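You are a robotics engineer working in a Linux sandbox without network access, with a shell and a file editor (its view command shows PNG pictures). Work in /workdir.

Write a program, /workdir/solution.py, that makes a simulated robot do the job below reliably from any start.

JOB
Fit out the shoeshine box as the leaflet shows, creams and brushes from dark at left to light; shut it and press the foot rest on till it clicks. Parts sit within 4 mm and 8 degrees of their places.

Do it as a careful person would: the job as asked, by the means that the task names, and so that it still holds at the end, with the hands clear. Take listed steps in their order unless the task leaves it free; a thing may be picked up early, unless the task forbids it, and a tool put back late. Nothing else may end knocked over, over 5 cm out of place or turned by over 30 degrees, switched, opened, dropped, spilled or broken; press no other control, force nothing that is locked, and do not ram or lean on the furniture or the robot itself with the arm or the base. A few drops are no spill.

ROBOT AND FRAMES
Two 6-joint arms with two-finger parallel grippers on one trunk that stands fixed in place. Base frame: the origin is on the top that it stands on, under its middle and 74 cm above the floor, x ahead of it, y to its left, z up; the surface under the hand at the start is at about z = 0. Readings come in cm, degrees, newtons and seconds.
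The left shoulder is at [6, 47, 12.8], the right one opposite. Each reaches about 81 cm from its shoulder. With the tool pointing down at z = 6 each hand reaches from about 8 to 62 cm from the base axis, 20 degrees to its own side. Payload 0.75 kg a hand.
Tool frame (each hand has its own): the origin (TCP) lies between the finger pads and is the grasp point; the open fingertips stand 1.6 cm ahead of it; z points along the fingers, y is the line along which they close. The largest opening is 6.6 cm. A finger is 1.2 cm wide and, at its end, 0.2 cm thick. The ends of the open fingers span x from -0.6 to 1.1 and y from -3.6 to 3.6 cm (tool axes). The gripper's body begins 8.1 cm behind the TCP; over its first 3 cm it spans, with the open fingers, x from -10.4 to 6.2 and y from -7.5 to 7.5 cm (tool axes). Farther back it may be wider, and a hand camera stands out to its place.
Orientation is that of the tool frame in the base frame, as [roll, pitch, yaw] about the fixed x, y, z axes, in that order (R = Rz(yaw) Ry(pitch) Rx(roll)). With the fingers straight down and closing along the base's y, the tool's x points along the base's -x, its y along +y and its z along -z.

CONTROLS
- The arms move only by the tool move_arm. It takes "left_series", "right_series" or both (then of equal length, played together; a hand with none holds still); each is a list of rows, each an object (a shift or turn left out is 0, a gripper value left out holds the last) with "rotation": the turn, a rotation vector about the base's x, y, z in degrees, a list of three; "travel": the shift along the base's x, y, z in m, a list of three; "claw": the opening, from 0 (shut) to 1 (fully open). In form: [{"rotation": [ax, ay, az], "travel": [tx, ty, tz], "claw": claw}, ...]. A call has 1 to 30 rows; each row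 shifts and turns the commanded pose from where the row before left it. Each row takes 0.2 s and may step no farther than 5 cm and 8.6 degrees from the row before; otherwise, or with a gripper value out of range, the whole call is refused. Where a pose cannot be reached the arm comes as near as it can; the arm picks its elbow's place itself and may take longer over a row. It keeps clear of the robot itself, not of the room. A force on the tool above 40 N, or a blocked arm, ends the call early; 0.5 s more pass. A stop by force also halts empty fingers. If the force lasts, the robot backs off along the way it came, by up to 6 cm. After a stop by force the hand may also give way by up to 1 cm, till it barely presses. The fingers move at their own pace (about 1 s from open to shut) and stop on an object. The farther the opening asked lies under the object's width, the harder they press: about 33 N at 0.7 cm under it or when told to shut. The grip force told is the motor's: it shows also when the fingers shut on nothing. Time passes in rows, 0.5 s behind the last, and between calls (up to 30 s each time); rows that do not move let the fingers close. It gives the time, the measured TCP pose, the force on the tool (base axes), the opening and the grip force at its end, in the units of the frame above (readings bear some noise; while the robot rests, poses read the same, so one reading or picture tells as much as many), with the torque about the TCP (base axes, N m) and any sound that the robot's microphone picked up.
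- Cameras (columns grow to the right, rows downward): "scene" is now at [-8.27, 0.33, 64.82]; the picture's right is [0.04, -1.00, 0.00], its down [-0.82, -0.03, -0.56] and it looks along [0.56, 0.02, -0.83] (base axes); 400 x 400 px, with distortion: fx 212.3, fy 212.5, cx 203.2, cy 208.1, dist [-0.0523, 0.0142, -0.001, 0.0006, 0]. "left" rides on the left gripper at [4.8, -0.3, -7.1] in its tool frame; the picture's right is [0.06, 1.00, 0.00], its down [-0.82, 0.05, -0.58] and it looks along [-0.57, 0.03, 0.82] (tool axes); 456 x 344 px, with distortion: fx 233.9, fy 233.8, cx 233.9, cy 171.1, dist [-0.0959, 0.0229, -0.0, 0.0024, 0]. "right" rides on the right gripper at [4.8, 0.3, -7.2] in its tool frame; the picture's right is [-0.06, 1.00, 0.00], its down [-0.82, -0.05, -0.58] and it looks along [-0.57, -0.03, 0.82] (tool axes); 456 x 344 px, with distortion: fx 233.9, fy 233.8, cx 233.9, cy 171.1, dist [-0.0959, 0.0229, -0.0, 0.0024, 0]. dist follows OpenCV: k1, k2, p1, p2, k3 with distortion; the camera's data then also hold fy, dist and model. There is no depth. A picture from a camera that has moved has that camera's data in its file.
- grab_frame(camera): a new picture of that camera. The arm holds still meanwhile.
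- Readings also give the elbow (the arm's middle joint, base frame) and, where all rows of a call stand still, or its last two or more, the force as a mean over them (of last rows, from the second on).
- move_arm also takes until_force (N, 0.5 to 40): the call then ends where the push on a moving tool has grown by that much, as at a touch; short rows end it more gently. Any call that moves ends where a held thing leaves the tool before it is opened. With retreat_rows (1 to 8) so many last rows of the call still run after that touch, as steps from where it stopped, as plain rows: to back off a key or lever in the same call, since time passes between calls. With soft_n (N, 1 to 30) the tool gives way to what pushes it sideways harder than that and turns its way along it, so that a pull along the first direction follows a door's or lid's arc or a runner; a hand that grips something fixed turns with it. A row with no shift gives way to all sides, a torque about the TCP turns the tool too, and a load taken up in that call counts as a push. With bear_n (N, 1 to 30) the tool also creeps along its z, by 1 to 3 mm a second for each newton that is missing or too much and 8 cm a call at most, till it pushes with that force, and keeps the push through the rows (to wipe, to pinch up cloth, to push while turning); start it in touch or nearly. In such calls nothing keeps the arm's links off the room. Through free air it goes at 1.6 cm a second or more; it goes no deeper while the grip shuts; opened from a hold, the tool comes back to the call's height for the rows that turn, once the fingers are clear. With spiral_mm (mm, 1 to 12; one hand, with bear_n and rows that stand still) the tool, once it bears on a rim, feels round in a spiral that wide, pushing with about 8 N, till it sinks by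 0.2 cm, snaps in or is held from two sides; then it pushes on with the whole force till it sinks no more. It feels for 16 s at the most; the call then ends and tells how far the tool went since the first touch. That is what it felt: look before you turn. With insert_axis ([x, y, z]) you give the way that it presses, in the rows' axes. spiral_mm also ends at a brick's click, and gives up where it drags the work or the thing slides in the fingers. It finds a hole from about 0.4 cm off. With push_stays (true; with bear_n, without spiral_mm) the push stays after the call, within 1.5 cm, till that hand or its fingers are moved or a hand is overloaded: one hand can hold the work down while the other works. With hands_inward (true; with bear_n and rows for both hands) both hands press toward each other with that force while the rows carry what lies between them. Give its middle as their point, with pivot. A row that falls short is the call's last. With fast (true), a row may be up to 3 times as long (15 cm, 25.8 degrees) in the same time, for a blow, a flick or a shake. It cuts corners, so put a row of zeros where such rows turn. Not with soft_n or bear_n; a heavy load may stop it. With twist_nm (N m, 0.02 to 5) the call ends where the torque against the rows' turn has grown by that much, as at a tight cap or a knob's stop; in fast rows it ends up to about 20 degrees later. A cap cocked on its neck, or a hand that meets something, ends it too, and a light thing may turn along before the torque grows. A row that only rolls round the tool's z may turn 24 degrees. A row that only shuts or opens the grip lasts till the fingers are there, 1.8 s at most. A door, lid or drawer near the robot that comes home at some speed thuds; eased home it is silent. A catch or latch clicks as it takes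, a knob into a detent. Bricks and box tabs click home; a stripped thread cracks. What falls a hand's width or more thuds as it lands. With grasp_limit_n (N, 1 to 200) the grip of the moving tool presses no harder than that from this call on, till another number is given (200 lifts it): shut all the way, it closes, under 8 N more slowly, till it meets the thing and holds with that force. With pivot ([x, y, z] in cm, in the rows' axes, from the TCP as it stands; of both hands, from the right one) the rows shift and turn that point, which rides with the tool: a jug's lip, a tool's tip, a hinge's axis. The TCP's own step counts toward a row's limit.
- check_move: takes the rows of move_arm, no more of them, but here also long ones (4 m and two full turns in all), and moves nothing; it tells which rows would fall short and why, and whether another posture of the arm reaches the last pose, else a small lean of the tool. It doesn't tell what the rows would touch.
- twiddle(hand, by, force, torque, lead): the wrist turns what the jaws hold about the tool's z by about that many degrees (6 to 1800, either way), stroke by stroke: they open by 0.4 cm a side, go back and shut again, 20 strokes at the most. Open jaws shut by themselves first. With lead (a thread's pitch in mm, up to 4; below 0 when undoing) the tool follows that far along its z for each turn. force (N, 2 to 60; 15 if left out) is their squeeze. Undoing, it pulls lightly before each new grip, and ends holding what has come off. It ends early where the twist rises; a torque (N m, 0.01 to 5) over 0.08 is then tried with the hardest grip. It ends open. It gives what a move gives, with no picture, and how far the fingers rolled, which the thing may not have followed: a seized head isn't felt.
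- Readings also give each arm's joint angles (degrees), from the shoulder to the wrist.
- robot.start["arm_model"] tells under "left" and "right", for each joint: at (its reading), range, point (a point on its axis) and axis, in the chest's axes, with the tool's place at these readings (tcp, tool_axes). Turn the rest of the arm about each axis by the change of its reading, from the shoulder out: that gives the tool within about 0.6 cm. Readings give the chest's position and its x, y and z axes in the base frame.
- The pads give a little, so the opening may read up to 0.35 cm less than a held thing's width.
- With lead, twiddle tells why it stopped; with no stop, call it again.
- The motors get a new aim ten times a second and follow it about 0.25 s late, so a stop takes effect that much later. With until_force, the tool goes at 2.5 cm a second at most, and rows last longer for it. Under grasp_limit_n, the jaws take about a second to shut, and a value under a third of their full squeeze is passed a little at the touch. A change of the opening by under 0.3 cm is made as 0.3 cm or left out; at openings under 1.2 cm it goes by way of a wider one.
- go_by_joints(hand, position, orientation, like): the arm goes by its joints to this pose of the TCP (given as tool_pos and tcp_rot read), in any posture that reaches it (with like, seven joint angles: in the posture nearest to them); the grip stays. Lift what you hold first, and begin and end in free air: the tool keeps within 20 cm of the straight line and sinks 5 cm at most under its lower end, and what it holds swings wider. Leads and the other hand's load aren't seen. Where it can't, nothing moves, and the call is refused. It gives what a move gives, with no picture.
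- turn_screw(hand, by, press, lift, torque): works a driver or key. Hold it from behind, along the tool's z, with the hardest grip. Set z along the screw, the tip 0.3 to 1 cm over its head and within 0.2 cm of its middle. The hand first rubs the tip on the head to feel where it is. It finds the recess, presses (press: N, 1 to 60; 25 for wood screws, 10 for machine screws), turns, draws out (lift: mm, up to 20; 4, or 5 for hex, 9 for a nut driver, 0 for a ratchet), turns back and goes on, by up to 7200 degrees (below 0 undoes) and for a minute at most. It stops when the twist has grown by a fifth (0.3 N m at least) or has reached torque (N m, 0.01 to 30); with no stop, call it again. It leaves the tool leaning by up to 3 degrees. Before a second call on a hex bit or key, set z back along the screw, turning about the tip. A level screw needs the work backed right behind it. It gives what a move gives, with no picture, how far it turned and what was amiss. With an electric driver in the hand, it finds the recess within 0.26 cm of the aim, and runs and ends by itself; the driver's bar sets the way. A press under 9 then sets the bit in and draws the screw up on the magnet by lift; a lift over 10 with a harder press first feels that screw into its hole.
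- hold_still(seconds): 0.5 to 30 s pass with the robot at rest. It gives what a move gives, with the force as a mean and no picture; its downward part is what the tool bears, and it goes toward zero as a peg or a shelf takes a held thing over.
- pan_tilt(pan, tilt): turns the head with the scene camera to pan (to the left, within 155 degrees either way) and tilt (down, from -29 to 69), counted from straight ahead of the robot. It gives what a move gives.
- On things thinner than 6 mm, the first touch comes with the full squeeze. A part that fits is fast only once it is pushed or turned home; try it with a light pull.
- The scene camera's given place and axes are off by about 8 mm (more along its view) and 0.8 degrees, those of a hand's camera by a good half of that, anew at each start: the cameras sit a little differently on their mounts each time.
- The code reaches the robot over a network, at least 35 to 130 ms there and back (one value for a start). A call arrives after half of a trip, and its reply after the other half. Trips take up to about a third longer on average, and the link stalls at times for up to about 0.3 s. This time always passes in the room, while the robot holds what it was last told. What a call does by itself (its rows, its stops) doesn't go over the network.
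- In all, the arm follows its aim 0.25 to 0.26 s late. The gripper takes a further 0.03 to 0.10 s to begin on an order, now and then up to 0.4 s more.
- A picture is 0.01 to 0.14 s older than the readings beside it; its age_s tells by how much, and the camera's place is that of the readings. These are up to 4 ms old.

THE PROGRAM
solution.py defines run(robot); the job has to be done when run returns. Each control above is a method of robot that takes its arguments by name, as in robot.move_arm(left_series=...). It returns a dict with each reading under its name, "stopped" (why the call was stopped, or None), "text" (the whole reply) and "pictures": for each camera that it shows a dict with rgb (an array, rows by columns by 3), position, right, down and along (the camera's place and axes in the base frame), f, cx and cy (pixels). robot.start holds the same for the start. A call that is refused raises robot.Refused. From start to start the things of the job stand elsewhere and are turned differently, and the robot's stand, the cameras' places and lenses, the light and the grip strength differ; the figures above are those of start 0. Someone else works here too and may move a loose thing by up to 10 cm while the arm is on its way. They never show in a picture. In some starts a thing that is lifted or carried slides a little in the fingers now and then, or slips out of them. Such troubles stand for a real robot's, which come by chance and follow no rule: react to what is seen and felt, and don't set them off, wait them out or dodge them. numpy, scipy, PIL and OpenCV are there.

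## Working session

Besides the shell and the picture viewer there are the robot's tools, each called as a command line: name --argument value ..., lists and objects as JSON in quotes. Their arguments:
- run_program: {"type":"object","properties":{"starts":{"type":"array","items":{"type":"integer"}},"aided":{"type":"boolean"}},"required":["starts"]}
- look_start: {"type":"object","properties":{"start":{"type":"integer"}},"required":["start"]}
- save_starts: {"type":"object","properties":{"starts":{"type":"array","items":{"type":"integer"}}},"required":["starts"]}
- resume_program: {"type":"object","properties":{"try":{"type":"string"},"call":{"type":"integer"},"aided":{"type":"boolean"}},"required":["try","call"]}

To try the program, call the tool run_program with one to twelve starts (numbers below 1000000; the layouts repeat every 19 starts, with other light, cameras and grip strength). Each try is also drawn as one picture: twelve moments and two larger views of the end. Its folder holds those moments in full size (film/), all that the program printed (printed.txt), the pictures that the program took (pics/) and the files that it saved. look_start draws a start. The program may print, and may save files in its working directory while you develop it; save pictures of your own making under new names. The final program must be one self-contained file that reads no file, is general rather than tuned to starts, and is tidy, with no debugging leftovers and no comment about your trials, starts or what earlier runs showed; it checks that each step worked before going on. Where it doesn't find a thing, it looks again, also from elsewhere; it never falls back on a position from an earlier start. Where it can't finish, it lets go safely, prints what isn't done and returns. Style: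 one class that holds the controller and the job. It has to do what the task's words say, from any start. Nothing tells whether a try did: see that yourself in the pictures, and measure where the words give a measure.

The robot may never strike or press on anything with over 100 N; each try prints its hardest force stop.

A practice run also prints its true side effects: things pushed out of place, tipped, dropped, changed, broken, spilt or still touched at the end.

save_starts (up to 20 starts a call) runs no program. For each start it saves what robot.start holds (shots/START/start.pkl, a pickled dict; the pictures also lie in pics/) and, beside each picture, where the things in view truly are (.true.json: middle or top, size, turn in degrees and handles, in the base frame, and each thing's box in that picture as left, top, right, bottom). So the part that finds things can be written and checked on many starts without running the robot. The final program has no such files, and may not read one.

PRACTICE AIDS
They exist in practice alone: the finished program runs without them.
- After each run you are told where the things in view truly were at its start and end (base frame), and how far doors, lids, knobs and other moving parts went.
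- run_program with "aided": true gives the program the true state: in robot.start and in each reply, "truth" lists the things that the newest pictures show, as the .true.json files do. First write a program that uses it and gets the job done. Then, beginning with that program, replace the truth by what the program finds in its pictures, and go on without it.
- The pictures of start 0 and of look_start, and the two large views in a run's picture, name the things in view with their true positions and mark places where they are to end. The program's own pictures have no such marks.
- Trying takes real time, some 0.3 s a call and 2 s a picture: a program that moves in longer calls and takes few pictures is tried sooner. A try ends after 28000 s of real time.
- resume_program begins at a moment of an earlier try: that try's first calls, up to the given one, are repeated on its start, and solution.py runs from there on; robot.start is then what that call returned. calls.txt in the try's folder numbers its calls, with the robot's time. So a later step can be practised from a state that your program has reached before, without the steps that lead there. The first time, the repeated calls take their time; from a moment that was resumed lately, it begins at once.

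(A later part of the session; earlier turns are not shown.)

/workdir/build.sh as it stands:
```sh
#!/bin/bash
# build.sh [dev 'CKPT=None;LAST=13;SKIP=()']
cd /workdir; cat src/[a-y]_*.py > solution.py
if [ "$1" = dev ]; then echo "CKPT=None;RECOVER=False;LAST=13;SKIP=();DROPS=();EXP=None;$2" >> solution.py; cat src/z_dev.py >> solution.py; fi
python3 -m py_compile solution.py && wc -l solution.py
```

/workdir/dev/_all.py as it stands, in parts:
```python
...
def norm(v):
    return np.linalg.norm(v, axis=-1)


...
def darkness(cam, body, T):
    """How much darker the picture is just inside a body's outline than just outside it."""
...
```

```bash
cd /workdir && ls runs | tail -15 && cat dev/m1.py && cat src/z_dev.py
```

```text
027_start79
027_start80
027_start81
030_start10
030_start500
030_start501
030_start502
030_start503
030_start508
030_start536
030_start66
030_start68
030_start71
030_start76
030_start77
# m1.py RUN STARTS [v]: where the own fingers are seen, relative to where the filter has them
from rp import *
run=sys.argv[1]
for s in map(int,sys.argv[2].split(',')):
    L=load(run,s); R={'left':[],'right':[]}
    for e in L:
        if e['eye']=='scene': continue
        q,w,P,*_=e['arms'][HANDS.index(e['eye'])]
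        if w<6.4: continue
        cam=entry_cam(e); T=inv(e['C'])@P
        f=align(cam,fingers_shape(round(w,2),sections=2),T,spread([.2,.2,.2,.5,.5,.5]),[])
        if not f: continue
        d=twist(at(*-PINCH)@inv(T)@f.pose@at(*PINCH)); R[e['eye']].append(np.r_[e['n'],f.quality,d,twist(inv(P)@e['C'])[:3]])
    for h,r in R.items():
        r=np.array(r)
        if len(sys.argv)>3: print(h); print(r[::max(1,len(r)//14)])
        print(s,h,len(r),'q %.2f'%np.median(r[:,1]),'first',np.median(r[:3,2:8],0),'late',np.median(r[len(r)//2:,2:8],0))


# DEV HOOKS
import pickle, time, traceback, os, builtins
np.set_printoptions(precision=2, suppress=True, linewidth=200)
J=ShoeshineJob
LOG=[]; MOVES=[]
OUT=open('dev.txt','w',buffering=1)
def P(*a): builtins.print(*a,file=OUT)
def print(*a):
    P('##',*a); builtins.print(*a)
    if 'Setback' in a[0] or 'Stopped' in a[0]: P('   at',' < '.join(f.name for f in traceback.extract_tb(a[1].__traceback__)[::-1] if f.name not in('new','f')))
class Spy:
    def __init__(s,r): s.r=r; s.start=pickle.load(open('/workdir/shots/0/start.pkl','rb')) if CKPT else r.start; s.Refused=r.Refused; s.n=0; s.last={}; s.pic=None; s.clock=0; s.dropped=set(); s.fuse=None; s.rng=np.random.default_rng(int(abs(np.sum(s.start['pictures']['scene']['position']))*1e4))
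    def __getattr__(s,k):
        def f(**kw):
            job=s.job; hand=k=='move_arm' and next(iter(kw))[:-7]; arm=hand and job.arms[HANDS.index(hand)]; forced=False
            if arm and arm.held and job.now in DROPS and job.now not in s.dropped and 'travel' in kw[hand+'_series'][0]:
                rows=[dict(x) for x in kw[hand+'_series']]; s.fuse=s.fuse if s.fuse is not None else int(s.rng.integers(3,19))
                if s.fuse<len(rows):
                    rows=rows[:s.fuse+3]; rows[s.fuse]['claw']=min((arm.width+.9)/WIDEST,1); s.r.move_arm(**{hand+'_series':rows}); s.n+=1
                    kw={hand+'_series':[{'claw':0}]}; s.dropped.add(job.now); s.fuse=None; forced=True
                else: s.fuse-=len(rows)
            s.n+=1; r=getattr(s.r,k)(**kw)
            if forced: r['stopped']='forced drop'
            s.clock=r.get('clock',s.clock)
            if k=='grab_frame': s.pic=r
            else:
                s.last=r
                extra=[l for l in r['text'].split('\n') if not l.startswith(('clock','left_','right_','chest','head')) and 'joints allow' not in l and 'stops so far' not in l and 'hardest press' not in l]
                if r['stopped'] or extra: P('  !!',s.n,k,r['stopped'],' | '.join(extra)[:300],[r[h+'_wrist_force'] for h in HANDS])
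            return r
        return f
def wrap(name,after=None,before=None):
    old=getattr(J,name)
    def new(self,*a,**k):
        if before: before(self,*a,**k)
        r=old(self,*a,**k)
        if after: after(self,r,*a,**k)
        return r
    setattr(J,name,new)
def bname(t): return next((k for k,v in {**SHAPES,**{'+'+k:v for k,v in STANDS.items()}}.items() if v is t.body),'*'+t.kind)
def unname(n): return STANDS[n[1:]] if n[0]=='+' else shape(SHAPES[n[1:]].solids+STANDS[n[1:]].solids) if n[0]=='*' else SHAPES[n]
def rel(s,t):
    T=s.place_of(t)
    try: S=s.seat_of(s.now)
    except RuntimeError: return twist(T)
    return twist(inv(S)@T) if norm(S[:3,3]-T[:3,3])<12 else twist(T)
def after_look(self,cam,eye,last=None,keen=False):
    r=self.robot.pic
    LOG.append(dict(n=self.robot.n,eye=eye.name,C=self.place_of(eye),pic={k:v for k,v in r['pictures'][eye.name].items() if k!='rgb'},truth=r.get('truth'),last=last and last.kind,step=self.now,
        things=[(t.kind,bname(t),self.place_of(t),t.quality) for t in self.things],
        arms=[(a.angles,a.width,a.pose,a.fore_pose,a.upper_pose,a.errors,a.reading) for a in self.arms]))
    b=[t.quality for t in self.things if t.kind=='box']; d=lambda q: q if q is None else '%.2f'%q
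    P('  look',self.robot.n,eye.name,'box',b and d(b[0]),'|',last and 'q '+str(d(last.quality)),last and rel(self,last),'bad:',[t.kind for t in self.things[1:] if t.quality==0 and t.kind not in('stand','leaflet')])
def desc(T): return 'p%s z%s cam%s'%(T[:3,3].round(1),T[:3,2].round(2),T[:3,0].round(1))
def save(self):
    r=self.robot; self.robot=None; tr=self.troubles; self.troubles=None; N=[t for t in self.nodes if hasattr(t,'body')]; B=[t.body for t in N]; names=[bname(t) for t in N]
    L=[a.lens.image for a in self.arms]
    for a in self.arms: a.lens.image=None
    for t,n in zip(N,names): t.body=n
    pickle.dump(self.__dict__,open('ckpt%d.pkl'%r.n,'wb'))
    for t,b in zip(N,B): t.body=b
    for a,l in zip(self.arms,L): a.lens.image=l
    self.robot=r; self.troubles=tr
def before_step(self,step):
    self.now=step; P('STEP',step,STEPS[step][0],'call',self.robot.n,'clock',self.robot.clock,'cpu',round(time.process_time())); save(self)
    if step>LAST: raise KeyboardInterrupt
J.now=0
wrap('look',after_look); wrap('do_step',before=before_step)
wrap('recover',before=lambda s: (P('RECOVER',s.robot.n),s.surveyed and save(s)))
wrap('adopt',lambda s,r,e,t,f: P(' adopt',s.robot.n,e.name,t.kind,twist(s.place_of(t)).round(1),'q%.2f g%.1f sh%.2f sc%.0f'%(f.quality,f.seen.gain,f.seen.share,f.score) if hasattr(f,'quality') else 'together sc%.0f c%s tilt %.0f TRUE %s'%(f.score,apply(f.place,t.body.centre)[0].round(1),angle_between(f.place[:3,2],Z),[(x['centre'],x['tilt']) for x in s.robot.pic.get('truth') or [] if x['name'].split()[-1]==t.kind.split()[-1] and norm(x['centre']-apply(f.place,t.body.centre)[0])<5])))
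wrap('spot_again',lambda s,r,*a: r is not None and P('  hint',r.round(1)))
_work=J.work
def work(s):
    while True:
        _work(s)
        if not DROPS or len(s.done)==len(STEPS): return
        step=min(set(range(len(STEPS)))-s.done); P('SKIP',step,STEPS[step][0],s.missing()); s.withdraw_hands(); s.setbacks=0; s.inspections=[]
        if any(a.held for a in s.arms) or set(s.missing())&set(LARGE[:3]): return
        for k in s.missing():
            WANTED[k]=sum(t.kind==k for t in s.things); s.done.update(sorted(i for i,x in enumerate(STEPS) if x[0]==k and i not in s.done)[WANTED[k]-sum(x[0]==k and i in s.done for i,x in enumerate(STEPS)):])
        s.done.add(step)
        if step==9: s.done.add(10)
J.work=work
if DROPS: SETBACKS=4
wrap('forget',before=lambda s,t: P(' forget',s.robot.n,t.kind,twist(s.place_of(t)).round(1)))
wrap('survey',lambda s,r: [P(' found',t.kind,twist(s.place_of(t))[[0,1,5]].round(1),'votes %.0f'%t.votes) for t in s.things if t.kind in WANTED])
wrap('take_hold',before=lambda s,r: P(' plan',r.arm.name,'%.2f'%r.cost,desc(s.place_of(r.thing)@r.tool),solve(r.arm,s.place_of(r.thing)@r.tool).round()))
wrap('attach',lambda s,r,p,h: P(' holds',s.robot.n,p.arm.name,'width',p.arm.width,'miss',twist(h@p.grip)))
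wrap('line_up',before=lambda s,th,st,rel: P(' put',th.parent.name,twist(rel),desc(s.seat_of(st)@rel@inv(th.local)),solve(th.parent,s.seat_of(st)@rel@inv(th.local)).round()))
wrap('plan_handover',lambda s,r,th,st: P(' way %.2f'%r.cost,*((desc(inv(th.local)),'->',desc(r.grip),'at',twist(r.part).round()) if r.cost<1e9 else ())))
def after_move(tag):
    def f(s,r,arm,*a,**k):
        if arm.held and norm(s.seat_of(s.now)[:3,3]-s.place_of(arm.held)[:3,3])<12:
            P('   ',tag,s.robot.n,rel(s,arm.held),'F',s.robot.last[arm.name+'_wrist_force'],arm.width)
        elif tag=='nudge' and arm.width<.1: P('    press',s.robot.n,arm.pose[:3,3],'F',s.robot.last[arm.name+'_wrist_force'])
    return f
wrap('feel_in',lambda s,r,*a: P('  felt',r,'h %.2f'%s.heights(*a[:2]).max(),'box',twist(s.place_of(s.thing('box')))[[0,1,5]]))
wrap('sits_well',lambda s,r,t: P('  sits',r,'%.2f'%s.misplacement(t),rel(s,t)))
for _t in('wiggle','nudge','glide'): wrap(_t,after_move(_t))
wrap('drive',lambda s,r,a,path,pace: MOVES.append((s.robot.n,a.name,a.command.copy(),a.reading.copy(),a.side.copy(),a.held and a.held.kind,pace,a.lead.copy(),path[-1]-a.angles)))
wrap('set_opening',lambda s,r,a,w: w==0 and P('  shut',s.robot.n,a.name,a.width))
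wrap('anchor',lambda s,r,a: P(' anchor',s.robot.n,a.name,a.command-a.reading,a.lead,s.robot.last[a.name+'_joint angles']))
wrap('wide_fit',lambda s,r,cam,eye,t,*a: r and t.kind in WANTED and P('  wide',s.robot.n,eye.name,t.kind,'q%.2f leap %.1f'%(r.quality,r.leap),twist(inv(inv(s.place_of(eye))@s.place_of(t))@r.pose)))
def run(robot):
    job=J(Spy(robot)); job.robot.job=job
    try:
        if CKPT:
            r=job.robot; d=job.__dict__; job.__dict__={**d,**pickle.load(open(CKPT,'rb'))}; job.troubles=d['troubles']; job.moved=job.moved if isinstance(job.moved,set) else set(); job.robot=r; r.n=int(CKPT.split('ckpt')[-1][:-4]); J.raise_arms=lambda s: None
            for t in job.nodes:
                if hasattr(t,'body'): t.body=unname(t.body)
            if not RECOVER:
                old=J.recover; J.recover=lambda s: setattr(J,'recover',old)
        if EXP: exec(open(EXP).read(),{**globals(),'job':job,'s':job}); raise KeyboardInterrupt
        if SKIP: wrap('survey',lambda s,r: (s.done.update(SKIP),s.inspections.pop(0)))
        job.run()
    except KeyboardInterrupt: pass
    except Exception: traceback.print_exc(file=OUT); builtins.print(traceback.format_exc()[-300:])
    P('END',job.robot.n,job.robot.clock,round(time.process_time()))
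    pickle.dump(LOG,open('log.pkl','wb')); pickle.dump(MOVES,open('moves.pkl','wb')); OUT.close()
```

```bash
cd /workdir && for s in 536 68 503; do echo "== $s"; cut -c1-220 runs/030_start$s/dev.txt | head -60; done
```

```text
== 536
RECOVER 0
 anchor 5 left [ 0.   -0.13 -0.22 -0.    0.15 -0.  ] [ 0.   -0.13 -0.22 -0.    0.15 -0.  ] [-0.8, -5.5, 0.0, 72.6, 1.2, 85.5, -0.8]
 anchor 6 right [ 0.01 -0.14 -0.36 -0.    0.09  0.02] [ 0.01 -0.14 -0.36 -0.    0.09  0.02] [-1.1, -4.9, 0.0, 72.2, 1.5, 85.8, -0.7]
  look 8 scene box [] | None None bad: []
 adopt 8 scene board [51.6  4.3 -0.   0.  -0.  -0.5] q0.68 g1.0 sh1.00 sc70
 adopt 8 scene leaflet [19.2 10.4  0.  -0.  -0.   0.5] q0.58 g3.6 sh1.00 sc100
 adopt 8 scene box [47.8 -0.1  0.9  0.   0.  -1. ] q0.62 g2.1 sh1.00 sc50
 adopt 8 scene lid [ 51.  -29.5   0.9  -0.    0.   89.3] q0.72 g2.4 sh1.00 sc60
 adopt 10 left box [ 47.4   0.3   0.9  -0.    0.  178.8] q0.60 g2.4 sh0.05 sc34
  look 10 left box 0.39 | None None bad: []
 adopt 10 left cream brush [57.9 38.3  0.9  0.  -0.  -4.6] q0.71 g3.8 sh0.76 sc107
 adopt 10 left black brush [65.5 37.9  0.9  0.  -0.  -5.3] q0.81 g2.7 sh0.66 sc91
 adopt 10 left brown cream [ 50.7  39.5   0.9  -0.   -0.  127.1] q0.73 g2.1 sh1.00 sc74
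 adopt 10 left black cream [50.2 31.6  0.9  0.  -0.   8. ] q0.74 g1.9 sh0.98 sc62
 adopt 10 left short divider [40.3 28.2  0.9  0.  -0.  85.9] q0.63 g2.8 sh0.74 sc60
 adopt 10 left white cream [49.8 23.9  0.9  0.  -0.  -4. ] q0.58 g4.1 sh0.66 sc50
 adopt 10 left foot rest [64.3 23.8  0.9  0.  -0.  -4.6] q0.58 g2.6 sh0.97 sc43
 adopt 10 left dauber [ 56.9  22.2   0.9   0.   -0.  -24.5] q0.51 g2.2 sh0.99 sc22
 adopt 10 left short divider [39.5 23.2  0.9 -0.  -0.  87.1] q0.56 g2.7 sh0.92 sc45
 adopt 10 left dauber [56.9 28.   0.9  0.  -0.  -9.7] q0.63 g1.7 sh1.00 sc30
  look 13 right box 0.00 | None None bad: ['box']
## Setback: the pictures do not agree on: box
   at take_stock < survey < recover < work
RECOVER 13
  look 16 scene box [] | None None bad: []
 adopt 16 scene board [51.7  4.3 -0.   0.  -0.  -0.5] q0.68 g1.1 sh0.99 sc72
 adopt 16 scene leaflet [19.3 10.4  0.  -0.  -0.   0.5] q0.58 g3.6 sh1.00 sc102
 adopt 16 scene box [48.  -0.   0.9  0.   0.  -0.7] q0.63 g2.0 sh1.00 sc50
 adopt 16 scene lid [ 51.2 -29.5   0.9  -0.    0.   89.2] q0.72 g2.5 sh1.00 sc60
  look 18 left box 0.71 | None None bad: []
 adopt 18 left white cream [ 49.2  22.2   0.9  -0.   -0.  133.7] q0.74 g4.1 sh0.90 sc119
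 adopt 18 left cream brush [56.6 37.4  0.9  0.  -0.   1.3] q0.72 g2.9 sh0.97 sc82
 adopt 18 left short divider [39.3 30.7  0.9  0.  -0.  89.4] q0.72 g2.3 sh0.95 sc76
 adopt 18 left shoe horn [39.4 38.8  0.9 -0.  -0.  -0.5] q0.82 g1.7 sh0.77 sc74
 adopt 18 left black cream [ 49.5  30.3   0.9   0.    0.  112.6] q0.77 g1.7 sh0.98 sc62
 adopt 18 left brown cream [ 49.5  38.4   0.9   0.   -0.  -40.1] q0.82 g1.2 sh1.00 sc50
 adopt 18 left dauber [56.9 26.6  0.9 -0.  -0.  42.3] q0.68 g1.6 sh0.99 sc35
  look 22 right box 0.62 | None None bad: []
 adopt 22 right long divider [63.2 -1.   0.9  0.   0.  -0.2] q0.53 g1.5 sh1.00 sc21
  look 24 right box 0.57 | None None bad: []
 adopt 24 right dauber [56.9 20.9  0.9  0.   0.  93.5] q0.63 g1.9 sh0.84 sc31
  look 27 left box 0.77 | q 0.58 [39.28 30.71  0.9  -0.   -0.01 89.96] bad: []
 adopt 27 left black brush [64.1 37.1  0.9 -0.   0.  -2.1] q0.89 g1.9 sh0.84 sc66
 adopt 27 left short divider [39.3 25.7  0.9 -0.  -0.  90.2] q0.64 g2.8 sh1.00 sc50
 adopt 27 left foot rest [63.4 23.   0.9 -0.  -0.   0.7] q0.70 g1.9 sh0.76 sc31
 adopt 27 left short divider [39.2 20.8  0.9 -0.  -0.  90.7] q0.61 g2.6 sh0.78 sc37
  look 29 left box None | q 0.81 [63.71 37.19  0.89 -0.    0.   -1.27] bad: []
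  look 31 left box 0.73 | q 0.67 [39.22 25.72  0.9  -0.   -0.   89.86] bad: []
 found board [50.7  3.7 -0.2] votes 0
 found leaflet [18.8  9.5  0.8] votes 0
 found box [47.1 -0.8 -0.4] votes 154
 found lid [ 50.5 -30.2  89.8] votes 0
 found white cream [ 49.2  22.2 133.5] votes 0
 found cream brush [56.3 37.3  0.2] votes 0
 found short divider [39.2 30.7 89.9] votes 0
 found shoe horn [39.2 38.7  0.1] votes 0
 found black cream [ 49.3  30.2 113.1] votes 0
 found brown cream [ 49.3  38.3 -39.7] votes 0
 found dauber [56.8 26.7 42.7] votes 0
 found long divider [63.7 -1.4 -0. ] votes 20
== 68
RECOVER 0
 anchor 5 left [ 0.   -0.11 -0.22 -0.    0.02  0.  ] [ 0.   -0.11 -0.22 -0.    0.02  0.  ] [-0.3, -4.7, 0.0, 71.6, 0.9, 85.4, -0.4]
 anchor 6 right [ 0.01 -0.2  -0.08  0.   -0.02  0.01] [ 0.01 -0.2  -0.08  0.   -0.02  0.01] [-1.2, -5.0, 0.0, 72.2, 1.6, 89.7, -1.2]
  look 8 scene box [] | None None bad: []
 adopt 8 scene board [51.9  5.6  0.   0.  -0.   1.3] q0.69 g1.3 sh1.00 sc105
 adopt 8 scene leaflet [22.1  6.5  0.  -0.  -0.  -2.1] q0.67 g3.7 sh1.00 sc166
 adopt 8 scene box [48.2  1.1  0.9  0.   0.   1. ] q0.67 g2.0 sh1.00 sc70
 adopt 8 scene lid [ 52.3 -28.2   0.9  -0.   -0.   90.9] q0.78 g2.5 sh1.00 sc87
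  look 10 left box 0.00 | None None bad: ['box']
## Setback: the pictures do not agree on: box
   at take_stock < survey < recover < work
RECOVER 10
  look 13 scene box [] | None None bad: []
 adopt 13 scene board [51.9  5.6  0.   0.  -0.   1.2] q0.69 g1.3 sh1.00 sc105
 adopt 13 scene leaflet [22.1  6.5  0.  -0.  -0.  -2.1] q0.67 g3.7 sh1.00 sc168
 adopt 13 scene box [48.2  1.1  0.9  0.   0.   1. ] q0.67 g2.0 sh1.00 sc70
 adopt 13 scene lid [ 52.3 -28.2   0.9  -0.   -0.   90.9] q0.78 g2.5 sh1.00 sc89
  look 15 left box 0.82 | None None bad: []
 adopt 15 left white cream [49.1 23.6  0.9 -0.   0.  48. ] q0.78 g4.1 sh1.00 sc146
 adopt 15 left cream brush [55.6 39.1  0.9  0.   0.   5.1] q0.72 g2.9 sh0.94 sc84
 adopt 15 left black cream [ 48.9  31.7   0.9   0.    0.  126.3] q0.78 g1.7 sh1.00 sc70
 adopt 15 left shoe horn [38.7 40.1  0.9 -0.   0.  -7. ] q0.73 g1.5 sh0.62 sc62
 adopt 15 left brown cream [ 48.7  39.8   0.9   0.    0.  138.2] q0.83 g1.2 sh0.98 sc53
 adopt 15 left dauber [ 56.4  28.3   0.9   0.    0.  134. ] q0.70 g1.7 sh1.00 sc41
 adopt 15 left black brush [63.5 27.3  0.9  0.   0.  -4.4] q0.42 g1.9 sh0.89 sc21
  look 18 right box 0.61 | None None bad: []
 adopt 18 right long divider [63.2 -0.6  0.9  0.  -0.  -0.4] q0.57 g2.5 sh0.95 sc49
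 adopt 21 left black brush [65.7 23.   0.9 -0.   0.   7.2] q0.52 g2.0 sh0.66 sc26
  look 21 left box 0.62 | None None bad: ['black brush']
 adopt 21 left dauber [56.7 21.6  0.9 -0.  -0.  43.8] q0.69 g1.4 sh1.00 sc35
 adopt 23 left black brush [64.  37.7  0.9  0.   0.   1.4] q0.72 g2.8 sh0.98 sc83
  look 23 left box 0.76 | q 0.68 [56.67 37.86  0.9   0.01 -0.01  0.9 ] bad: ['black brush']
 adopt 23 left foot rest [63.9 23.6  0.9 -0.   0.   0.7] q0.69 g3.1 sh0.79 sc54
  look 25 left box 0.83 | q 0.64 [39.81 39.39  0.9   0.    0.   -3.07] bad: ['board']
 adopt 25 left short divider [39.7 26.3  0.9  0.  -0.  90.2] q0.68 g2.7 sh0.77 sc47
 adopt 25 left short divider [39.8 21.3  0.9 -0.   0.  90.1] q0.66 g2.5 sh0.64 sc47
 adopt 25 left short divider [39.7 31.3  0.9  0.  -0.  89.9] q0.67 g1.9 sh0.94 sc32
  look 28 right box 0.63 | q 0.64 [63.61 -0.89  0.91  0.01 -0.01 -0.36] bad: []
  look 30 right box 0.61 | q 0.69 [39.59 26.24  0.91  0.   -0.01 89.41] bad: []
 found board [51.1  4.  -0.7] votes 0
 found leaflet [21.8  5.6 -3.5] votes 0
 found box [47.4 -0.4 -0.5] votes 339
 found lid [ 50.7 -29.7  89.2] votes 0
 found white cream [49.6 22.6 45.8] votes 0
 found cream brush [56.6 37.6  0.7] votes 0
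 found black cream [ 49.6  30.6 124.4] votes 0
 found shoe horn [39.7 39.2 -3.1] votes 0
 found brown cream [ 49.7  38.7 136.3] votes 0
 found dauber [ 57.1  27.1 132. ] votes 0
 found black brush [63.9 37.6 -0.3] votes 0
 found long divider [63.4 -1.  -0.5] votes 72
 found dauber [57.1 21.1 43.2] votes 0
 found foot rest [63.9 23.1  0.1] votes 21
 found short divider [39.6 26.2 89.4] votes 0
 found short divider [39.6 21.2 89.4] votes 0
 found short divider [39.7 31.2 89.3] votes 0
STEP 0 long divider call 30 clock 75.7 cpu 20
END 30 75.7 20
== 503
RECOVER 0
 anchor 5 left [ 0.1  -0.22 -0.15 -0.14 -0.02  0.1 ] [ 0.1  -0.22 -0.15 -0.14 -0.02  0.1 ] [0.9, -5.2, 0.0, 73.1, -1.3, 84.8, 0.8]
 anchor 6 right [-0.02 -0.25 -0.05  0.02 -0.2  -0.03] [-0.02 -0.25 -0.05  0.02 -0.2  -0.03] [-1.0, -5.1, 0.0, 72.3, 1.8, 85.9, -0.9]
  look 8 scene box [] | None None bad: []
 adopt 8 scene board [53.1  5.6 -0.   0.  -0.   0.5] q0.64 g1.2 sh1.00 sc62
 adopt 8 scene leaflet [18.2  4.8  0.  -0.  -0.  -2.3] q0.54 g3.8 sh1.00 sc81
 adopt 8 scene box [49.6  0.1  0.9  0.   0.   1.2] q0.64 g2.1 sh1.00 sc51
 adopt 8 scene lid [ 53.3 -29.7   0.9  -0.   -0.   90. ] q0.73 g2.5 sh1.00 sc56
  look 10 left box 0.00 | None None bad: ['board', 'box']
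## Setback: the pictures do not agree on: board, box
   at take_stock < survey < recover < work
RECOVER 10
  look 13 scene box [] | None None bad: []
 adopt 13 scene board [53.2  5.7 -0.   0.  -0.   0.5] q0.64 g1.2 sh1.00 sc62
 adopt 13 scene leaflet [18.3  4.8  0.  -0.  -0.  -2.3] q0.54 g3.8 sh1.00 sc82
 adopt 13 scene box [49.5  0.2  0.9  0.   0.   0.6] q0.65 g2.1 sh1.00 sc51
 adopt 13 scene lid [ 53.3 -29.6   0.9  -0.   -0.   90.2] q0.72 g2.5 sh1.00 sc56
  wide 15 left box q0.76 leap 3.0 [-2.93 -1.85  0.71 -3.51  2.33 -1.16]
  look 15 left box 0.76 | None None bad: []
 adopt 15 left white cream [48.9 24.1  0.9 -0.  -0.  47.4] q0.67 g4.4 sh1.00 sc114
 adopt 15 left cream brush [55.4 39.6  0.9  0.  -0.   2.5] q0.66 g2.9 sh0.94 sc74
 adopt 15 left black cream [48.6 32.3  0.9 -0.   0.  46.7] q0.69 g1.8 sh1.00 sc60
 adopt 15 left brown cream [48.3 40.4  0.9  0.   0.  40. ] q0.79 g1.2 sh1.00 sc50
 adopt 15 left dauber [56.2 28.9  0.9  0.   0.  71.6] q0.62 g2.0 sh0.99 sc37
 adopt 15 left black brush [61.8 39.6  0.9  0.   0.   8.7] q0.48 g2.2 sh1.00 sc28
  look 18 right box 0.55 | None None bad: ['board']
 adopt 18 right long divider [64.9  0.9  0.9  0.  -0.   0.1] q0.61 g2.0 sh0.82 sc41
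  look 21 left box 0.52 | None None bad: []
 adopt 21 left dauber [56.4 22.5  0.9 -0.   0.  73.6] q0.55 g2.0 sh1.00 sc36
  look 23 left box 0.67 | q 0.64 [49.32 23.76  0.9  -0.   -0.01 46.71] bad: ['board']
 adopt 23 left foot rest [63.6 24.6  0.9  0.   0.   0.6] q0.53 g3.2 sh1.00 sc65
 adopt 23 left shoe horn [39.1 40.2  0.9  0.  -0.   2. ] q0.61 g1.5 sh0.92 sc27
 adopt 23 left short divider [39.2 32.2  0.9  0.   0.  89.9] q0.52 g2.3 sh0.90 sc26
 adopt 25 left black brush [63.6 38.5  0.9  0.   0.   1. ] q0.67 g3.5 sh0.95 sc94
  look 25 left box 0.76 | q 0.70 [56.12 38.89  0.9   0.   -0.    1.1 ] bad: ['board', 'black brush']
  look 28 left box 0.67 | q 0.55 [63.37 38.87  0.89  0.    0.    1.14] bad: ['board', 'long divider']
  wide 31 right long divider q0.66 leap 3.3 [-1.23  0.1  -0.06  0.24 -0.12  0.09]
  look 31 right box 0.62 | q 0.66 [63.44 -0.22  0.9   0.04 -0.04  0.44] bad: ['board']
  look 34 left box None | None None bad: []
  look 36 left box 0.62 | None None bad: []
  look 38 left box 0.60 | None None bad: []
 adopt 38 left short divider [39.1 26.7  0.9 -0.   0.  90.4] q0.62 g2.9 sh1.00 sc53
 adopt 38 left short divider [39.1 21.7  0.9 -0.   0.  90.5] q0.59 g2.5 sh1.00 sc45
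  look 40 left box 0.74 | q 0.63 [39.1  26.65  0.91 -0.   -0.   90.43] bad: []
 found board [51.   4.7  0.4] votes 0
 found leaflet [16.7  4.9 -2.4] votes 0
 found box [47.4  0.2  0.4] votes 270
 found lid [ 51.2 -29.2  90.3] votes 0
 found white cream [49.2 23.2 46.5] votes 0
 found cream brush [56.1 38.4  0.6] votes 0
 found black cream [49.1 31.3 45.8] votes 0
 found brown cream [49.  39.3 39. ] votes 0
 found dauber [56.7 27.8 70.8] votes 0
 found black brush [63.3 38.4  0.2] votes 0
 found long divider [63.4 -0.2  0.6] votes 65
 found dauber [56.7 21.8 73. ] votes 0
 found foot rest [63.5 24.   0.4] votes 26
 found shoe horn [39.  39.7  1.5] votes 0
 found short divider [39.1 31.7 90.2] votes 0
 found short divider [39.1 26.7 90.4] votes 0
```

```bash
cd /workdir
./build.sh dev && awk 'length>120{print FILENAME": "FNR": "length}' src/[a-y]_*.py; df -h /workdir | tail -1; du -sh runs
```

```text
2496 solution.py
src/f_job.py: 380: 121
/dev/vda        252G  3.4G   78G   5% /
1.7G	runs
```

```bash
cd /workdir && sed -n 355,400p src/f_job.py
```

```text
        return None

    def confirm(self, cam, eye, thing):
        """Judge a thing by a further picture, also the other way round."""
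        seen = SimpleNamespace(cam=cam, view=self.place_of(eye), others=self.scenery(eye, thing))
        T = self.place_of(thing)
        fit, two_ways = judge(seen, thing.body, T), apart(thing.body, T, turned_round(thing.body, T)) > 0.6
        turned = two_ways and judge(seen, thing.body, turned_round(thing.body, T))
        if fit and turned:
            thing.votes += fit.score - turned.score
            if thing.votes < 0:
                thing.votes, fit = -thing.votes, turned
                self.adopt(eye, thing, fit)
        thing.sure = convincing(fit, thing.kind, 0.6) and (not two_ways or thing.votes > 0.1 * fit.score)

    def check_mount(self, arm, cam):
        """The open fingers show where the camera sits on the hand; of several fits, the darkest outline counts."""
        fingers, fits = fingers_shape(round(arm.width, 2), sections=2), []
        H = -adjoint(inv(arm.pose)) @ (self.slopes(arm.eye) - self.slopes(arm))
        covariance = H @ self.covariance @ H.T + spread([0.02] * 3 + [0.1] * 3)
        doubt = np.sqrt(np.diag(self.covariance)[arm.eye.index][:3])
        shifts = 1.3 * doubt * np.array(spots(*[(0, -1, 1)] * 3))[:27 if norm(doubt) > 0.3 else 1]
        for mount in arm.eye.local @ pose(position=shifts):
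            fit = align(cam, fingers, inv(mount), covariance, [])
            if fit and fit.quality > 0.3:
                fits.append((darkness(cam, fingers, fit.pose) - 0.01 * norm((mount - arm.eye.local)[:3, 3]), mount, fit))
        if fits:
            _, arm.eye.local, fit = max(fits, key=lambda each: each[0])
            self.update(H, fit.root, fit.u, fit.information)

    def go_and_see(self, target, last=None):
        """Bring a free hand's camera high over a point, not where it has just been, and take a picture."""
        obstacles = self.bodies() + [(OVER_BOARD, self.place_of(self.thing("board")))]
        best = (np.inf, None, None)
        for arm in (arm for arm in self.arms if not arm.held):
            tools = viewpoints(arm.eye.local, target, (23, 28), (10, 25, 40)).reshape(-1, 4, 4)
            costs = (reach_cost(arm, [tools], WIDEST, obstacles, (1.5, 4)) + self.random.uniform(0, 0.6, len(tools))
                     + 0.003 * norm(solve(arm, tools) - PARKED)
                     + sum(np.exp(-(norm(tools[:, :3, 3] - post) / 12) ** 2) for post in self.posts[-3:]))
            best = min(best, (costs.min(), arm, tools[costs.argmin()]), key=lambda option: option[0])
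        if best[1] is None:
            return self.look(self.head, last, keen=True), self.head
        _, arm, tool = best
        self.posts.append(tool[:3, 3])
        self.park(arm.other)
        self.set_opening(arm, WIDEST)
```

```bash
cd /workdir && python3 - <<'EOF'
p='src/f_job.py'; s=open(p).read()
a='''                fits.append((darkness(cam, fingers, fit.pose) - 0.01 * norm((mount - arm.eye.local)[:3, 3]), mount, fit))
'''
b='''                shift = norm((mount - arm.eye.local)[:3, 3])
                fits.append((darkness(cam, fingers, fit.pose) - 0.01 * shift, mount, fit))
'''
assert a in s; open(p,'w').write(s.replace(a,b))
EOF
./build.sh dev
```

```text
2497 solution.py
```

run_program --starts '[70,76,77,81,82,83,84,85]' --aided true

```text
start 70: the program ran to its end; ended at 1345 s after 758 calls; force stops 0; side effects: none; picture: runs/031_start70/film.png
truly, at the start (base frame, cm): long divider middle [63.0, -1.0, 2.9], turned 90.0 degrees; short divider middle [39.0, 21.0, 2.9], turned 90.0 degrees; short divider middle [39.0, 26.0, 2.9], turned 90.0 degrees; short divider middle [39.0, 31.0, 2.9], turned 90.0 degrees; black shoe cream middle [49.0, 30.5, 3.5], turned 90.0 degrees; brown shoe cream middle [49.0, 38.5, 3.5], turned 90.0 degrees; white shoe cream middle [49.0, 22.5, 3.5], turned 90.0 degrees; black shine brush middle [63.2, 37.5, 2.6], turned 90.0 degrees; cream shine brush middle [56.0, 37.5, 2.6], turned 90.0 degrees; round dauber middle [56.5, 21.0, 5.5], turned 90.0 degrees; round dauber middle [56.5, 27.0, 5.5], turned 90.0 degrees; shoe horn middle [39.0, 39.0, 6.2], turned 90.0 degrees; shoeshine lid middle [50.5, -29.8, 3.7], turned 180.0 degrees; foot rest middle [63.3, 23.1, 2.3], turned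 90.0 degrees; shoeshine box middle [47.0, -0.2, 4.6], turned 90.0 degrees; shoeshine box leaflet middle [18.8, 13.2, 13.3], turned 86.0 degrees
truly, at the end (base frame, cm): round dauber middle [43.8, 14.3, 6.3], turned 93.0 degrees; round dauber middle [50.2, 14.4, 6.3], turned 10.0 degrees; shoe horn middle [47.1, -15.3, 7.0], turned 90.0 degrees; shoeshine lid middle [47.1, -0.6, 10.4], turned 90.0 degrees; foot rest middle [47.1, -0.5, 13.5], turned 90.0 degrees; yellow t-shirt middle [32.6, -56.4, 3.2], its own corners (two of the hem, then the upper outer ends) [[41.4, -55.6, 0.2], [34.1, -56.9, 0.1], [28.1, -46.6, 0.1], [38.5, -64.0, 0.1]], the middle of its top edge [23.9, -54.1, 0.2], 22% lying open
Done. The worst offsets seen: 2.5 mm aside (black brush), 5.0 mm high (short divider), 2.8 degrees (short divider)

start 76: the program ran to its end; ended at 1346 s after 763 calls; force stops 0; side effects: none; picture: runs/031_start76/film.png
truly, at the start (base frame, cm): long divider middle [63.0, -1.0, 2.9], turned 90.0 degrees; short divider middle [39.0, 21.0, 2.9], turned 90.0 degrees; short divider middle [39.0, 26.0, 2.9], turned 90.0 degrees; short divider middle [39.0, 31.0, 2.9], turned 90.0 degrees; black shoe cream middle [49.0, 30.5, 3.5], turned 90.0 degrees; brown shoe cream middle [49.0, 38.5, 3.5], turned 90.0 degrees; white shoe cream middle [49.0, 22.5, 3.5], turned 90.0 degrees; black shine brush middle [63.2, 37.5, 2.6], turned 90.0 degrees; cream shine brush middle [56.0, 37.5, 2.6], turned 90.0 degrees; round dauber middle [56.5, 21.0, 5.5], turned 90.0 degrees; round dauber middle [56.5, 27.0, 5.5], turned 90.0 degrees; shoe horn middle [39.0, 39.0, 6.2], turned 90.0 degrees; shoeshine lid middle [50.5, -29.8, 3.7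], turned 180.0 degrees; foot rest middle [63.3, 23.1, 2.3], turned 90.0 degrees; shoeshine box leaflet middle [19.7, 5.7, 13.3], turned 84.0 degrees; shoeshine box middle [47.0, -0.2, 4.6], turned 90.0 degrees
truly, at the end (base frame, cm): round dauber middle [43.7, 14.5, 6.3], turned 55.0 degrees; round dauber middle [50.0, 14.5, 6.3], turned 26.0 degrees; shoe horn middle [47.1, -15.2, 7.0], turned 90.0 degrees; shoeshine lid middle [46.9, -0.5, 10.4], turned 90.0 degrees; foot rest middle [46.9, -0.4, 13.5], turned 90.0 degrees; yellow t-shirt middle [32.6, -56.4, 3.2], its own corners (two of the hem, then the upper outer ends) [[41.4, -55.6, 0.2], [34.1, -56.9, 0.1], [28.1, -46.6, 0.1], [38.5, -64.0, 0.1]], the middle of its top edge [23.9, -54.1, 0.2], 22% lying open
Setback: not where it was: white cream
Done. The worst offsets seen: 2.2 mm aside (cream brush), 0.8 mm high (long divider), 1.1 degrees (cream brush)

start 77: the program ran to its end; ended at 1303 s after 766 calls; force stops 0; side effects: none; picture: runs/031_start77/film.png
truly, at the start (base frame, cm): long divider middle [63.0, -1.0, 2.9], turned 90.0 degrees; short divider middle [39.0, 21.0, 2.9], turned 90.0 degrees; short divider middle [39.0, 26.0, 2.9], turned 90.0 degrees; short divider middle [39.0, 31.0, 2.9], turned 90.0 degrees; black shoe cream middle [49.0, 30.5, 3.5], turned 90.0 degrees; brown shoe cream middle [49.0, 38.5, 3.5], turned 90.0 degrees; white shoe cream middle [49.0, 22.5, 3.5], turned 90.0 degrees; black shine brush middle [63.2, 37.5, 2.6], turned 90.0 degrees; cream shine brush middle [56.0, 37.5, 2.6], turned 90.0 degrees; round dauber middle [56.5, 21.0, 5.5], turned 90.0 degrees; round dauber middle [56.5, 27.0, 5.5], turned 90.0 degrees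; shoe horn middle [39.0, 39.0, 6.2], turned 90.0 degrees; shoeshine lid middle [50.5, -29.8, 3.7], turned 180.0 degrees; foot rest middle [63.3, 23.1, 2.3], turned 90.0 degrees; shoeshine box middle [47.0, -0.2, 4.6], turned 90.0 degrees; shoeshine box leaflet middle [19.6, 9.7, 13.3], turned 87.0 degrees
truly, at the end (base frame, cm): round dauber middle [43.8, 14.4, 6.3], turned 0.0 degrees; round dauber middle [50.2, 14.4, 6.3], turned 24.0 degrees; shoe horn middle [47.1, -15.2, 7.0], turned 90.0 degrees; shoeshine lid middle [47.0, -0.6, 10.4], turned 90.0 degrees; foot rest middle [47.0, -0.4, 13.5], turned 90.0 degrees; yellow t-shirt middle [32.6, -56.4, 3.2], its own corners (two of the hem, then the upper outer ends) [[41.4, -55.6, 0.2], [34.1, -56.9, 0.1], [28.1, -46.6, 0.1], [38.5, -64.0, 0.1]], the middle of its top edge [23.9, -54.1, 0.2], 22% lying open
Not done: the black brush is not in its place.

start 81: the program ran to its end; ended at 1517 s after 819 calls; force stops 0; side effects: none; picture: runs/031_start81/film.png
truly, at the start (base frame, cm): long divider middle [63.0, -1.0, 2.9], turned 90.0 degrees; short divider middle [39.0, 21.0, 2.9], turned 90.0 degrees; short divider middle [39.0, 26.0, 2.9], turned 90.0 degrees; short divider middle [39.0, 31.0, 2.9], turned 90.0 degrees; black shoe cream middle [49.0, 30.5, 3.5], turned 90.0 degrees; brown shoe cream middle [49.0, 38.5, 3.5], turned 90.0 degrees; white shoe cream middle [49.0, 22.5, 3.5], turned 90.0 degrees; black shine brush middle [63.2, 37.5, 2.6], turned 90.0 degrees; cream shine brush middle [56.0, 37.5, 2.6], turned 90.0 degrees; round dauber middle [56.5, 21.0, 5.5], turned 90.0 degrees; round dauber middle [56.5, 27.0, 5.5], turned 90.0 degrees; shoe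 horn middle [39.0, 39.0, 6.2], turned 90.0 degrees; shoeshine lid middle [50.5, -29.8, 3.7], turned 180.0 degrees; foot rest middle [63.3, 23.2, 2.3], turned 90.0 degrees; shoeshine box leaflet middle [20.6, 4.3, 13.3], turned 86.0 degrees; shoeshine box middle [47.0, -0.2, 4.6], turned 90.0 degrees
truly, at the end (base frame, cm): round dauber middle [43.7, 14.2, 6.3], turned 76.0 degrees; round dauber middle [50.1, 14.2, 6.3], turned 65.0 degrees; shoe horn middle [46.7, -15.4, 7.0], turned 90.0 degrees; shoeshine lid middle [46.8, -0.7, 10.4], turned 89.0 degrees; foot rest middle [46.8, -0.6, 13.5], turned 89.0 degrees; yellow t-shirt middle [32.6, -56.4, 3.2], its own corners (two of the hem, then the upper outer ends) [[41.5, -55.6, 0.2], [34.1, -56.9, 0.1], [28.2, -46.6, 0.1], [38.5, -64.0, 0.1]], the middle of its top edge [23.9, -54.1, 0.2], 22% lying open
Setback: the white cream has slipped out of the fingers
Setback: the fingers do not get around the black brush
Not done: the black brush is not in its place.

start 82: the program ran to its end; ended at 1218 s after 706 calls; force stops 0; side effects: none; picture: runs/031_start82/film.png
truly, at the start (base frame, cm): long divider middle [63.0, -1.0, 2.9], turned 90.0 degrees; short divider middle [39.0, 21.0, 2.9], turned 90.0 degrees; short divider middle [39.0, 26.0, 2.9], turned 90.0 degrees; short divider middle [39.0, 31.0, 2.9], turned 90.0 degrees; black shoe cream middle [49.0, 30.5, 3.5], turned 90.0 degrees; brown shoe cream middle [49.0, 38.5, 3.5], turned 90.0 degrees; white shoe cream middle [49.0, 22.5, 3.5], turned 90.0 degrees; black shine brush middle [63.2, 37.5, 2.6], turned 90.0 degrees; cream shine brush middle [56.0, 37.5, 2.6], turned 90.0 degrees; round dauber middle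 [56.5, 21.0, 5.5], turned 90.0 degrees; round dauber middle [56.5, 27.0, 5.5], turned 90.0 degrees; shoe horn middle [39.0, 39.0, 6.2], turned 90.0 degrees; shoeshine lid middle [50.5, -29.8, 3.7], turned 180.0 degrees; foot rest middle [63.3, 23.1, 2.3], turned 90.0 degrees; shoeshine box leaflet middle [19.2, 3.2, 13.3], turned 94.0 degrees; shoeshine box middle [47.0, -0.2, 4.6], turned 90.0 degrees
truly, at the end (base frame, cm): round dauber middle [43.8, 14.3, 6.3], turned 113.0 degrees; round dauber middle [50.1, 14.4, 6.3], turned 63.0 degrees; shoe horn middle [47.1, -15.2, 7.0], turned 90.0 degrees; shoeshine lid middle [47.0, -0.5, 10.4], turned 90.0 degrees; foot rest middle [47.0, -0.4, 13.5], turned 90.0 degrees; yellow t-shirt middle [32.6, -56.4, 3.2], its own corners (two of the hem, then the upper outer ends) [[41.4, -55.6, 0.2], [34.1, -56.9, 0.1], [28.1, -46.6, 0.1], [38.5, -64.0, 0.1]], the middle of its top edge [23.9, -54.1, 0.2], 22% lying open
Setback: not where it was: brown cream
Done. The worst offsets seen: 2.3 mm aside (brown cream), 3.5 mm high (short divider), 1.8 degrees (short divider)

start 83: the program ran to its end; ended at 1377 s after 764 calls; force stops 0; side effects: none; picture: runs/031_start83/film.png
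truly, at the start (base frame, cm): long divider middle [63.0, -1.0, 2.9], turned 90.0 degrees; short divider middle [39.0, 21.0, 2.9], turned 90.0 degrees; short divider middle [39.0, 26.0, 2.9], turned 90.0 degrees; short divider middle [39.0, 31.0, 2.9], turned 90.0 degrees; black shoe cream middle [49.0, 30.5, 3.5], turned 90.0 degrees; brown shoe cream middle [49.0, 38.5, 3.5], turned 90.0 degrees; white shoe cream middle [49.0, 22.5, 3.5], turned 90.0 degrees; black shine brush middle [63.2, 37.5, 2.6], turned 90.0 degrees; cream shine brush middle [56.0, 37.5, 2.6], turned 90.0 degrees; round dauber middle [56.5, 21.0, 5.5], turned 90.0 degrees; round dauber middle [56.5, 27.0, 5.5], turned 90.0 degrees; shoe horn middle [39.0, 39.0, 6.2], turned 90.0 degrees; shoeshine lid middle [50.5, -29.8, 3.7], turned 180.0 degrees; foot rest middle [63.3, 23.1, 2.3], turned 90.0 degrees; shoeshine box middle [47.0, -0.2, 4.6], turned 90.0 degrees; shoeshine box leaflet middle [20.3, 9.5, 13.3], turned 87.0 degrees
truly, at the end (base frame, cm): round dauber middle [43.8, 14.4, 6.3], turned 36.0 degrees; round dauber middle [50.2, 14.4, 6.3], turned 11.0 degrees; shoe horn middle [47.0, -15.2, 7.0], turned 90.0 degrees; shoeshine lid middle [47.0, -0.5, 10.4], turned 90.0 degrees; foot rest middle [47.0, -0.3, 13.5], turned 90.0 degrees; yellow t-shirt middle [32.6, -56.4, 3.2], its own corners (two of the hem, then the upper outer ends) [[41.4, -55.6, 0.2], [34.1, -56.9, 0.1], [28.1, -46.6, 0.1], [38.5, -64.0, 0.1]], the middle of its top edge [23.9, -54.1, 0.2], 22% lying open
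Setback: the fingers do not get around the long divider
Done. The worst offsets seen: 2.2 mm aside (black brush), 2.9 mm high (dauber), 1.1 degrees (long divider)

start 84: the program ran to its end; ended at 1318 s after 735 calls; force stops 0; side effects: none; picture: runs/031_start84/film.png
truly, at the start (base frame, cm): long divider middle [63.0, -1.0, 2.9], turned 90.0 degrees; short divider middle [39.0, 21.0, 2.9], turned 90.0 degrees; short divider middle [39.0, 26.0, 2.9], turned 90.0 degrees; short divider middle [39.0, 31.0, 2.9], turned 90.0 degrees; black shoe cream middle [49.0, 30.5, 3.5], turned 90.0 degrees; brown shoe cream middle [49.0, 38.5, 3.5], turned 90.0 degrees; white shoe cream middle [49.0, 22.5, 3.5], turned 90.0 degrees; black shine brush middle [63.2, 37.5, 2.6], turned 90.0 degrees; cream shine brush middle [56.0, 37.5, 2.6], turned 90.0 degrees; round dauber middle [56.5, 21.0, 5.5], turned 90.0 degrees; round dauber middle [56.5, 27.0, 5.5], turned 90.0 degrees; shoe horn middle [39.0, 39.0, 6.2], turned 90.0 degrees; shoeshine lid middle [50.5, -29.8, 3.7], turned 180.0 degrees; foot rest middle [63.3, 23.1, 2.3], turned 90.0 degrees; shoeshine box middle [47.0, -0.2, 4.6], turned 90.0 degrees; shoeshine box leaflet middle [20.9, 13.5, 13.3], turned 92.0 degrees
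truly, at the end (base frame, cm): round dauber middle [43.9, 14.4, 6.3], turned 86.0 degrees; round dauber middle [50.2, 14.4, 6.3], turned 117.0 degrees; shoe horn middle [47.0, -15.3, 7.0], turned 90.0 degrees; shoeshine lid middle [46.9, -0.6, 10.4], turned 90.0 degrees; foot rest middle [46.9, -0.4, 13.5], turned 90.0 degrees; yellow t-shirt middle [32.6, -56.4, 3.2], its own corners (two of the hem, then the upper outer ends) [[41.4, -55.6, 0.2], [34.1, -56.9, 0.1], [28.1, -46.6, 0.1], [38.5, -64.0, 0.1]], the middle of its top edge [23.9, -54.1, 0.2], 22% lying open
Setback: not where it was: black cream
Done. The worst offsets seen: 1.5 mm aside (black cream), 1.0 mm high (short divider), 1.1 degrees (short divider)

start 85: the program ran to its end; ended at 1451 s after 768 calls; force stops 0; side effects: none; picture: runs/031_start85/film.png
truly, at the start (base frame, cm): long divider middle [63.0, -1.0, 2.9], turned 90.0 degrees; short divider middle [39.0, 21.0, 2.9], turned 90.0 degrees; short divider middle [39.0, 26.0, 2.9], turned 90.0 degrees; short divider middle [39.0, 31.0, 2.9], turned 90.0 degrees; black shoe cream middle [49.0, 30.5, 3.5], turned 90.0 degrees; brown shoe cream middle [49.0, 38.5, 3.5], turned 90.0 degrees; white shoe cream middle [49.0, 22.5, 3.5], turned 90.0 degrees; black shine brush middle [63.2, 37.5, 2.6], turned 90.0 degrees; cream shine brush middle [56.0, 37.5, 2.6], turned 90.0 degrees; round dauber middle [56.5, 21.0, 5.5], turned 90.0 degrees; round dauber middle [56.5, 27.0, 5.5], turned 90.0 degrees; shoe horn middle [39.0, 39.0, 6.2], turned 90.0 degrees; shoeshine lid middle [50.5, -29.8, 3.7], turned 180.0 degrees; foot rest middle [63.3, 23.1, 2.3], turned 90.0 degrees; shoeshine box leaflet middle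 [16.7, 3.8, 13.3], turned 87.0 degrees; shoeshine box middle [47.0, -0.2, 4.6], turned 90.0 degrees
truly, at the end (base frame, cm): round dauber middle [43.8, 14.3, 6.3], turned -32.0 degrees; round dauber middle [50.3, 14.4, 6.3], turned 101.0 degrees; shoe horn middle [46.9, -15.3, 7.0], turned 90.0 degrees; shoeshine lid middle [47.0, -0.6, 10.4], turned 90.0 degrees; foot rest middle [47.0, -0.5, 13.5], turned 89.0 degrees; yellow t-shirt middle [32.6, -56.4, 3.2], its own corners (two of the hem, then the upper outer ends) [[41.4, -55.6, 0.2], [34.1, -56.9, 0.1], [28.1, -46.6, 0.1], [38.5, -64.0, 0.1]], the middle of its top edge [23.9, -54.1, 0.2], 22% lying open
Setback: the pictures do not agree on: box
Setback: the fingers do not get around the dauber
Done. The worst offsets seen: 2.6 mm aside (black brush), 3.1 mm high (short divider), 2.0 degrees (black brush)
```

```bash
cd /workdir && cat dev/x3.py && cd dev && python3 x3.py 031
```

```text
# true offsets of contents at last sight (box frame), and of the outer parts
from rp import *
run=sys.argv[1]
for d in sorted(glob.glob(f'/workdir/runs/{run}_start*')):
    s=int(d.split('start')[1]); L=load(run,s); Bs=true_boxes(L); last={}
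    for e,B in zip(L,Bs):
        for t in e['truth'] or []:
            for st,(k,sup,pl) in enumerate(STEPS[:9]):
                if NAMES[k]==t['name']:
                    o=apply(inv(B@pl),np.array(t['centre']))[0]-SHAPES[k].centre
                    if norm(o)<2: last[st]=(o,(t['yaw']+45)%90-45 if 'cream' not in k.split()[1] else 0,t['tilt'])
    print(s,' '.join('%d(%.2f%s%s)'%(st,norm(o),' z%.1f'%o[2] if abs(o[2])>.06 else '',' y%d t%d'%(y,t) if abs(y)>2 or t>1 else '') for st,(o,y,t) in sorted(last.items())))
70 0(0.00) 1(0.00) 2(0.10) 3(0.10) 4(0.14) 5(0.10) 6(0.22) 7(0.20) 8(0.10)
76 0(0.00) 1(0.10) 2(0.10) 3(0.00) 4(0.10) 5(0.10) 6(0.10) 7(0.22) 8(0.20)
77 0(0.00) 1(0.10) 2(0.00) 3(0.00) 4(0.10) 5(0.14) 6(0.10) 7(0.51) 8(0.10)
81 0(0.00) 1(0.00) 2(0.00) 3(0.10) 4(0.20) 5(0.10) 6(0.14) 7(0.41) 8(0.20)
82 0(0.00) 1(0.00) 2(0.10) 3(0.00) 4(0.10) 5(0.20) 6(0.10) 7(0.22) 8(0.10)
83 0(0.10) 1(0.00) 2(0.10) 3(0.10) 4(0.22) 5(0.10) 6(0.14) 7(0.30) 8(0.14)
84 0(0.10) 1(0.14) 2(0.10) 3(0.10) 4(0.20) 5(0.00) 6(0.00) 7(0.00) 8(0.00)
85 0(0.00) 1(0.10) 2(0.10) 3(0.10) 4(0.14) 5(0.10) 6(0.20) 7(0.22) 8(0.32)
```

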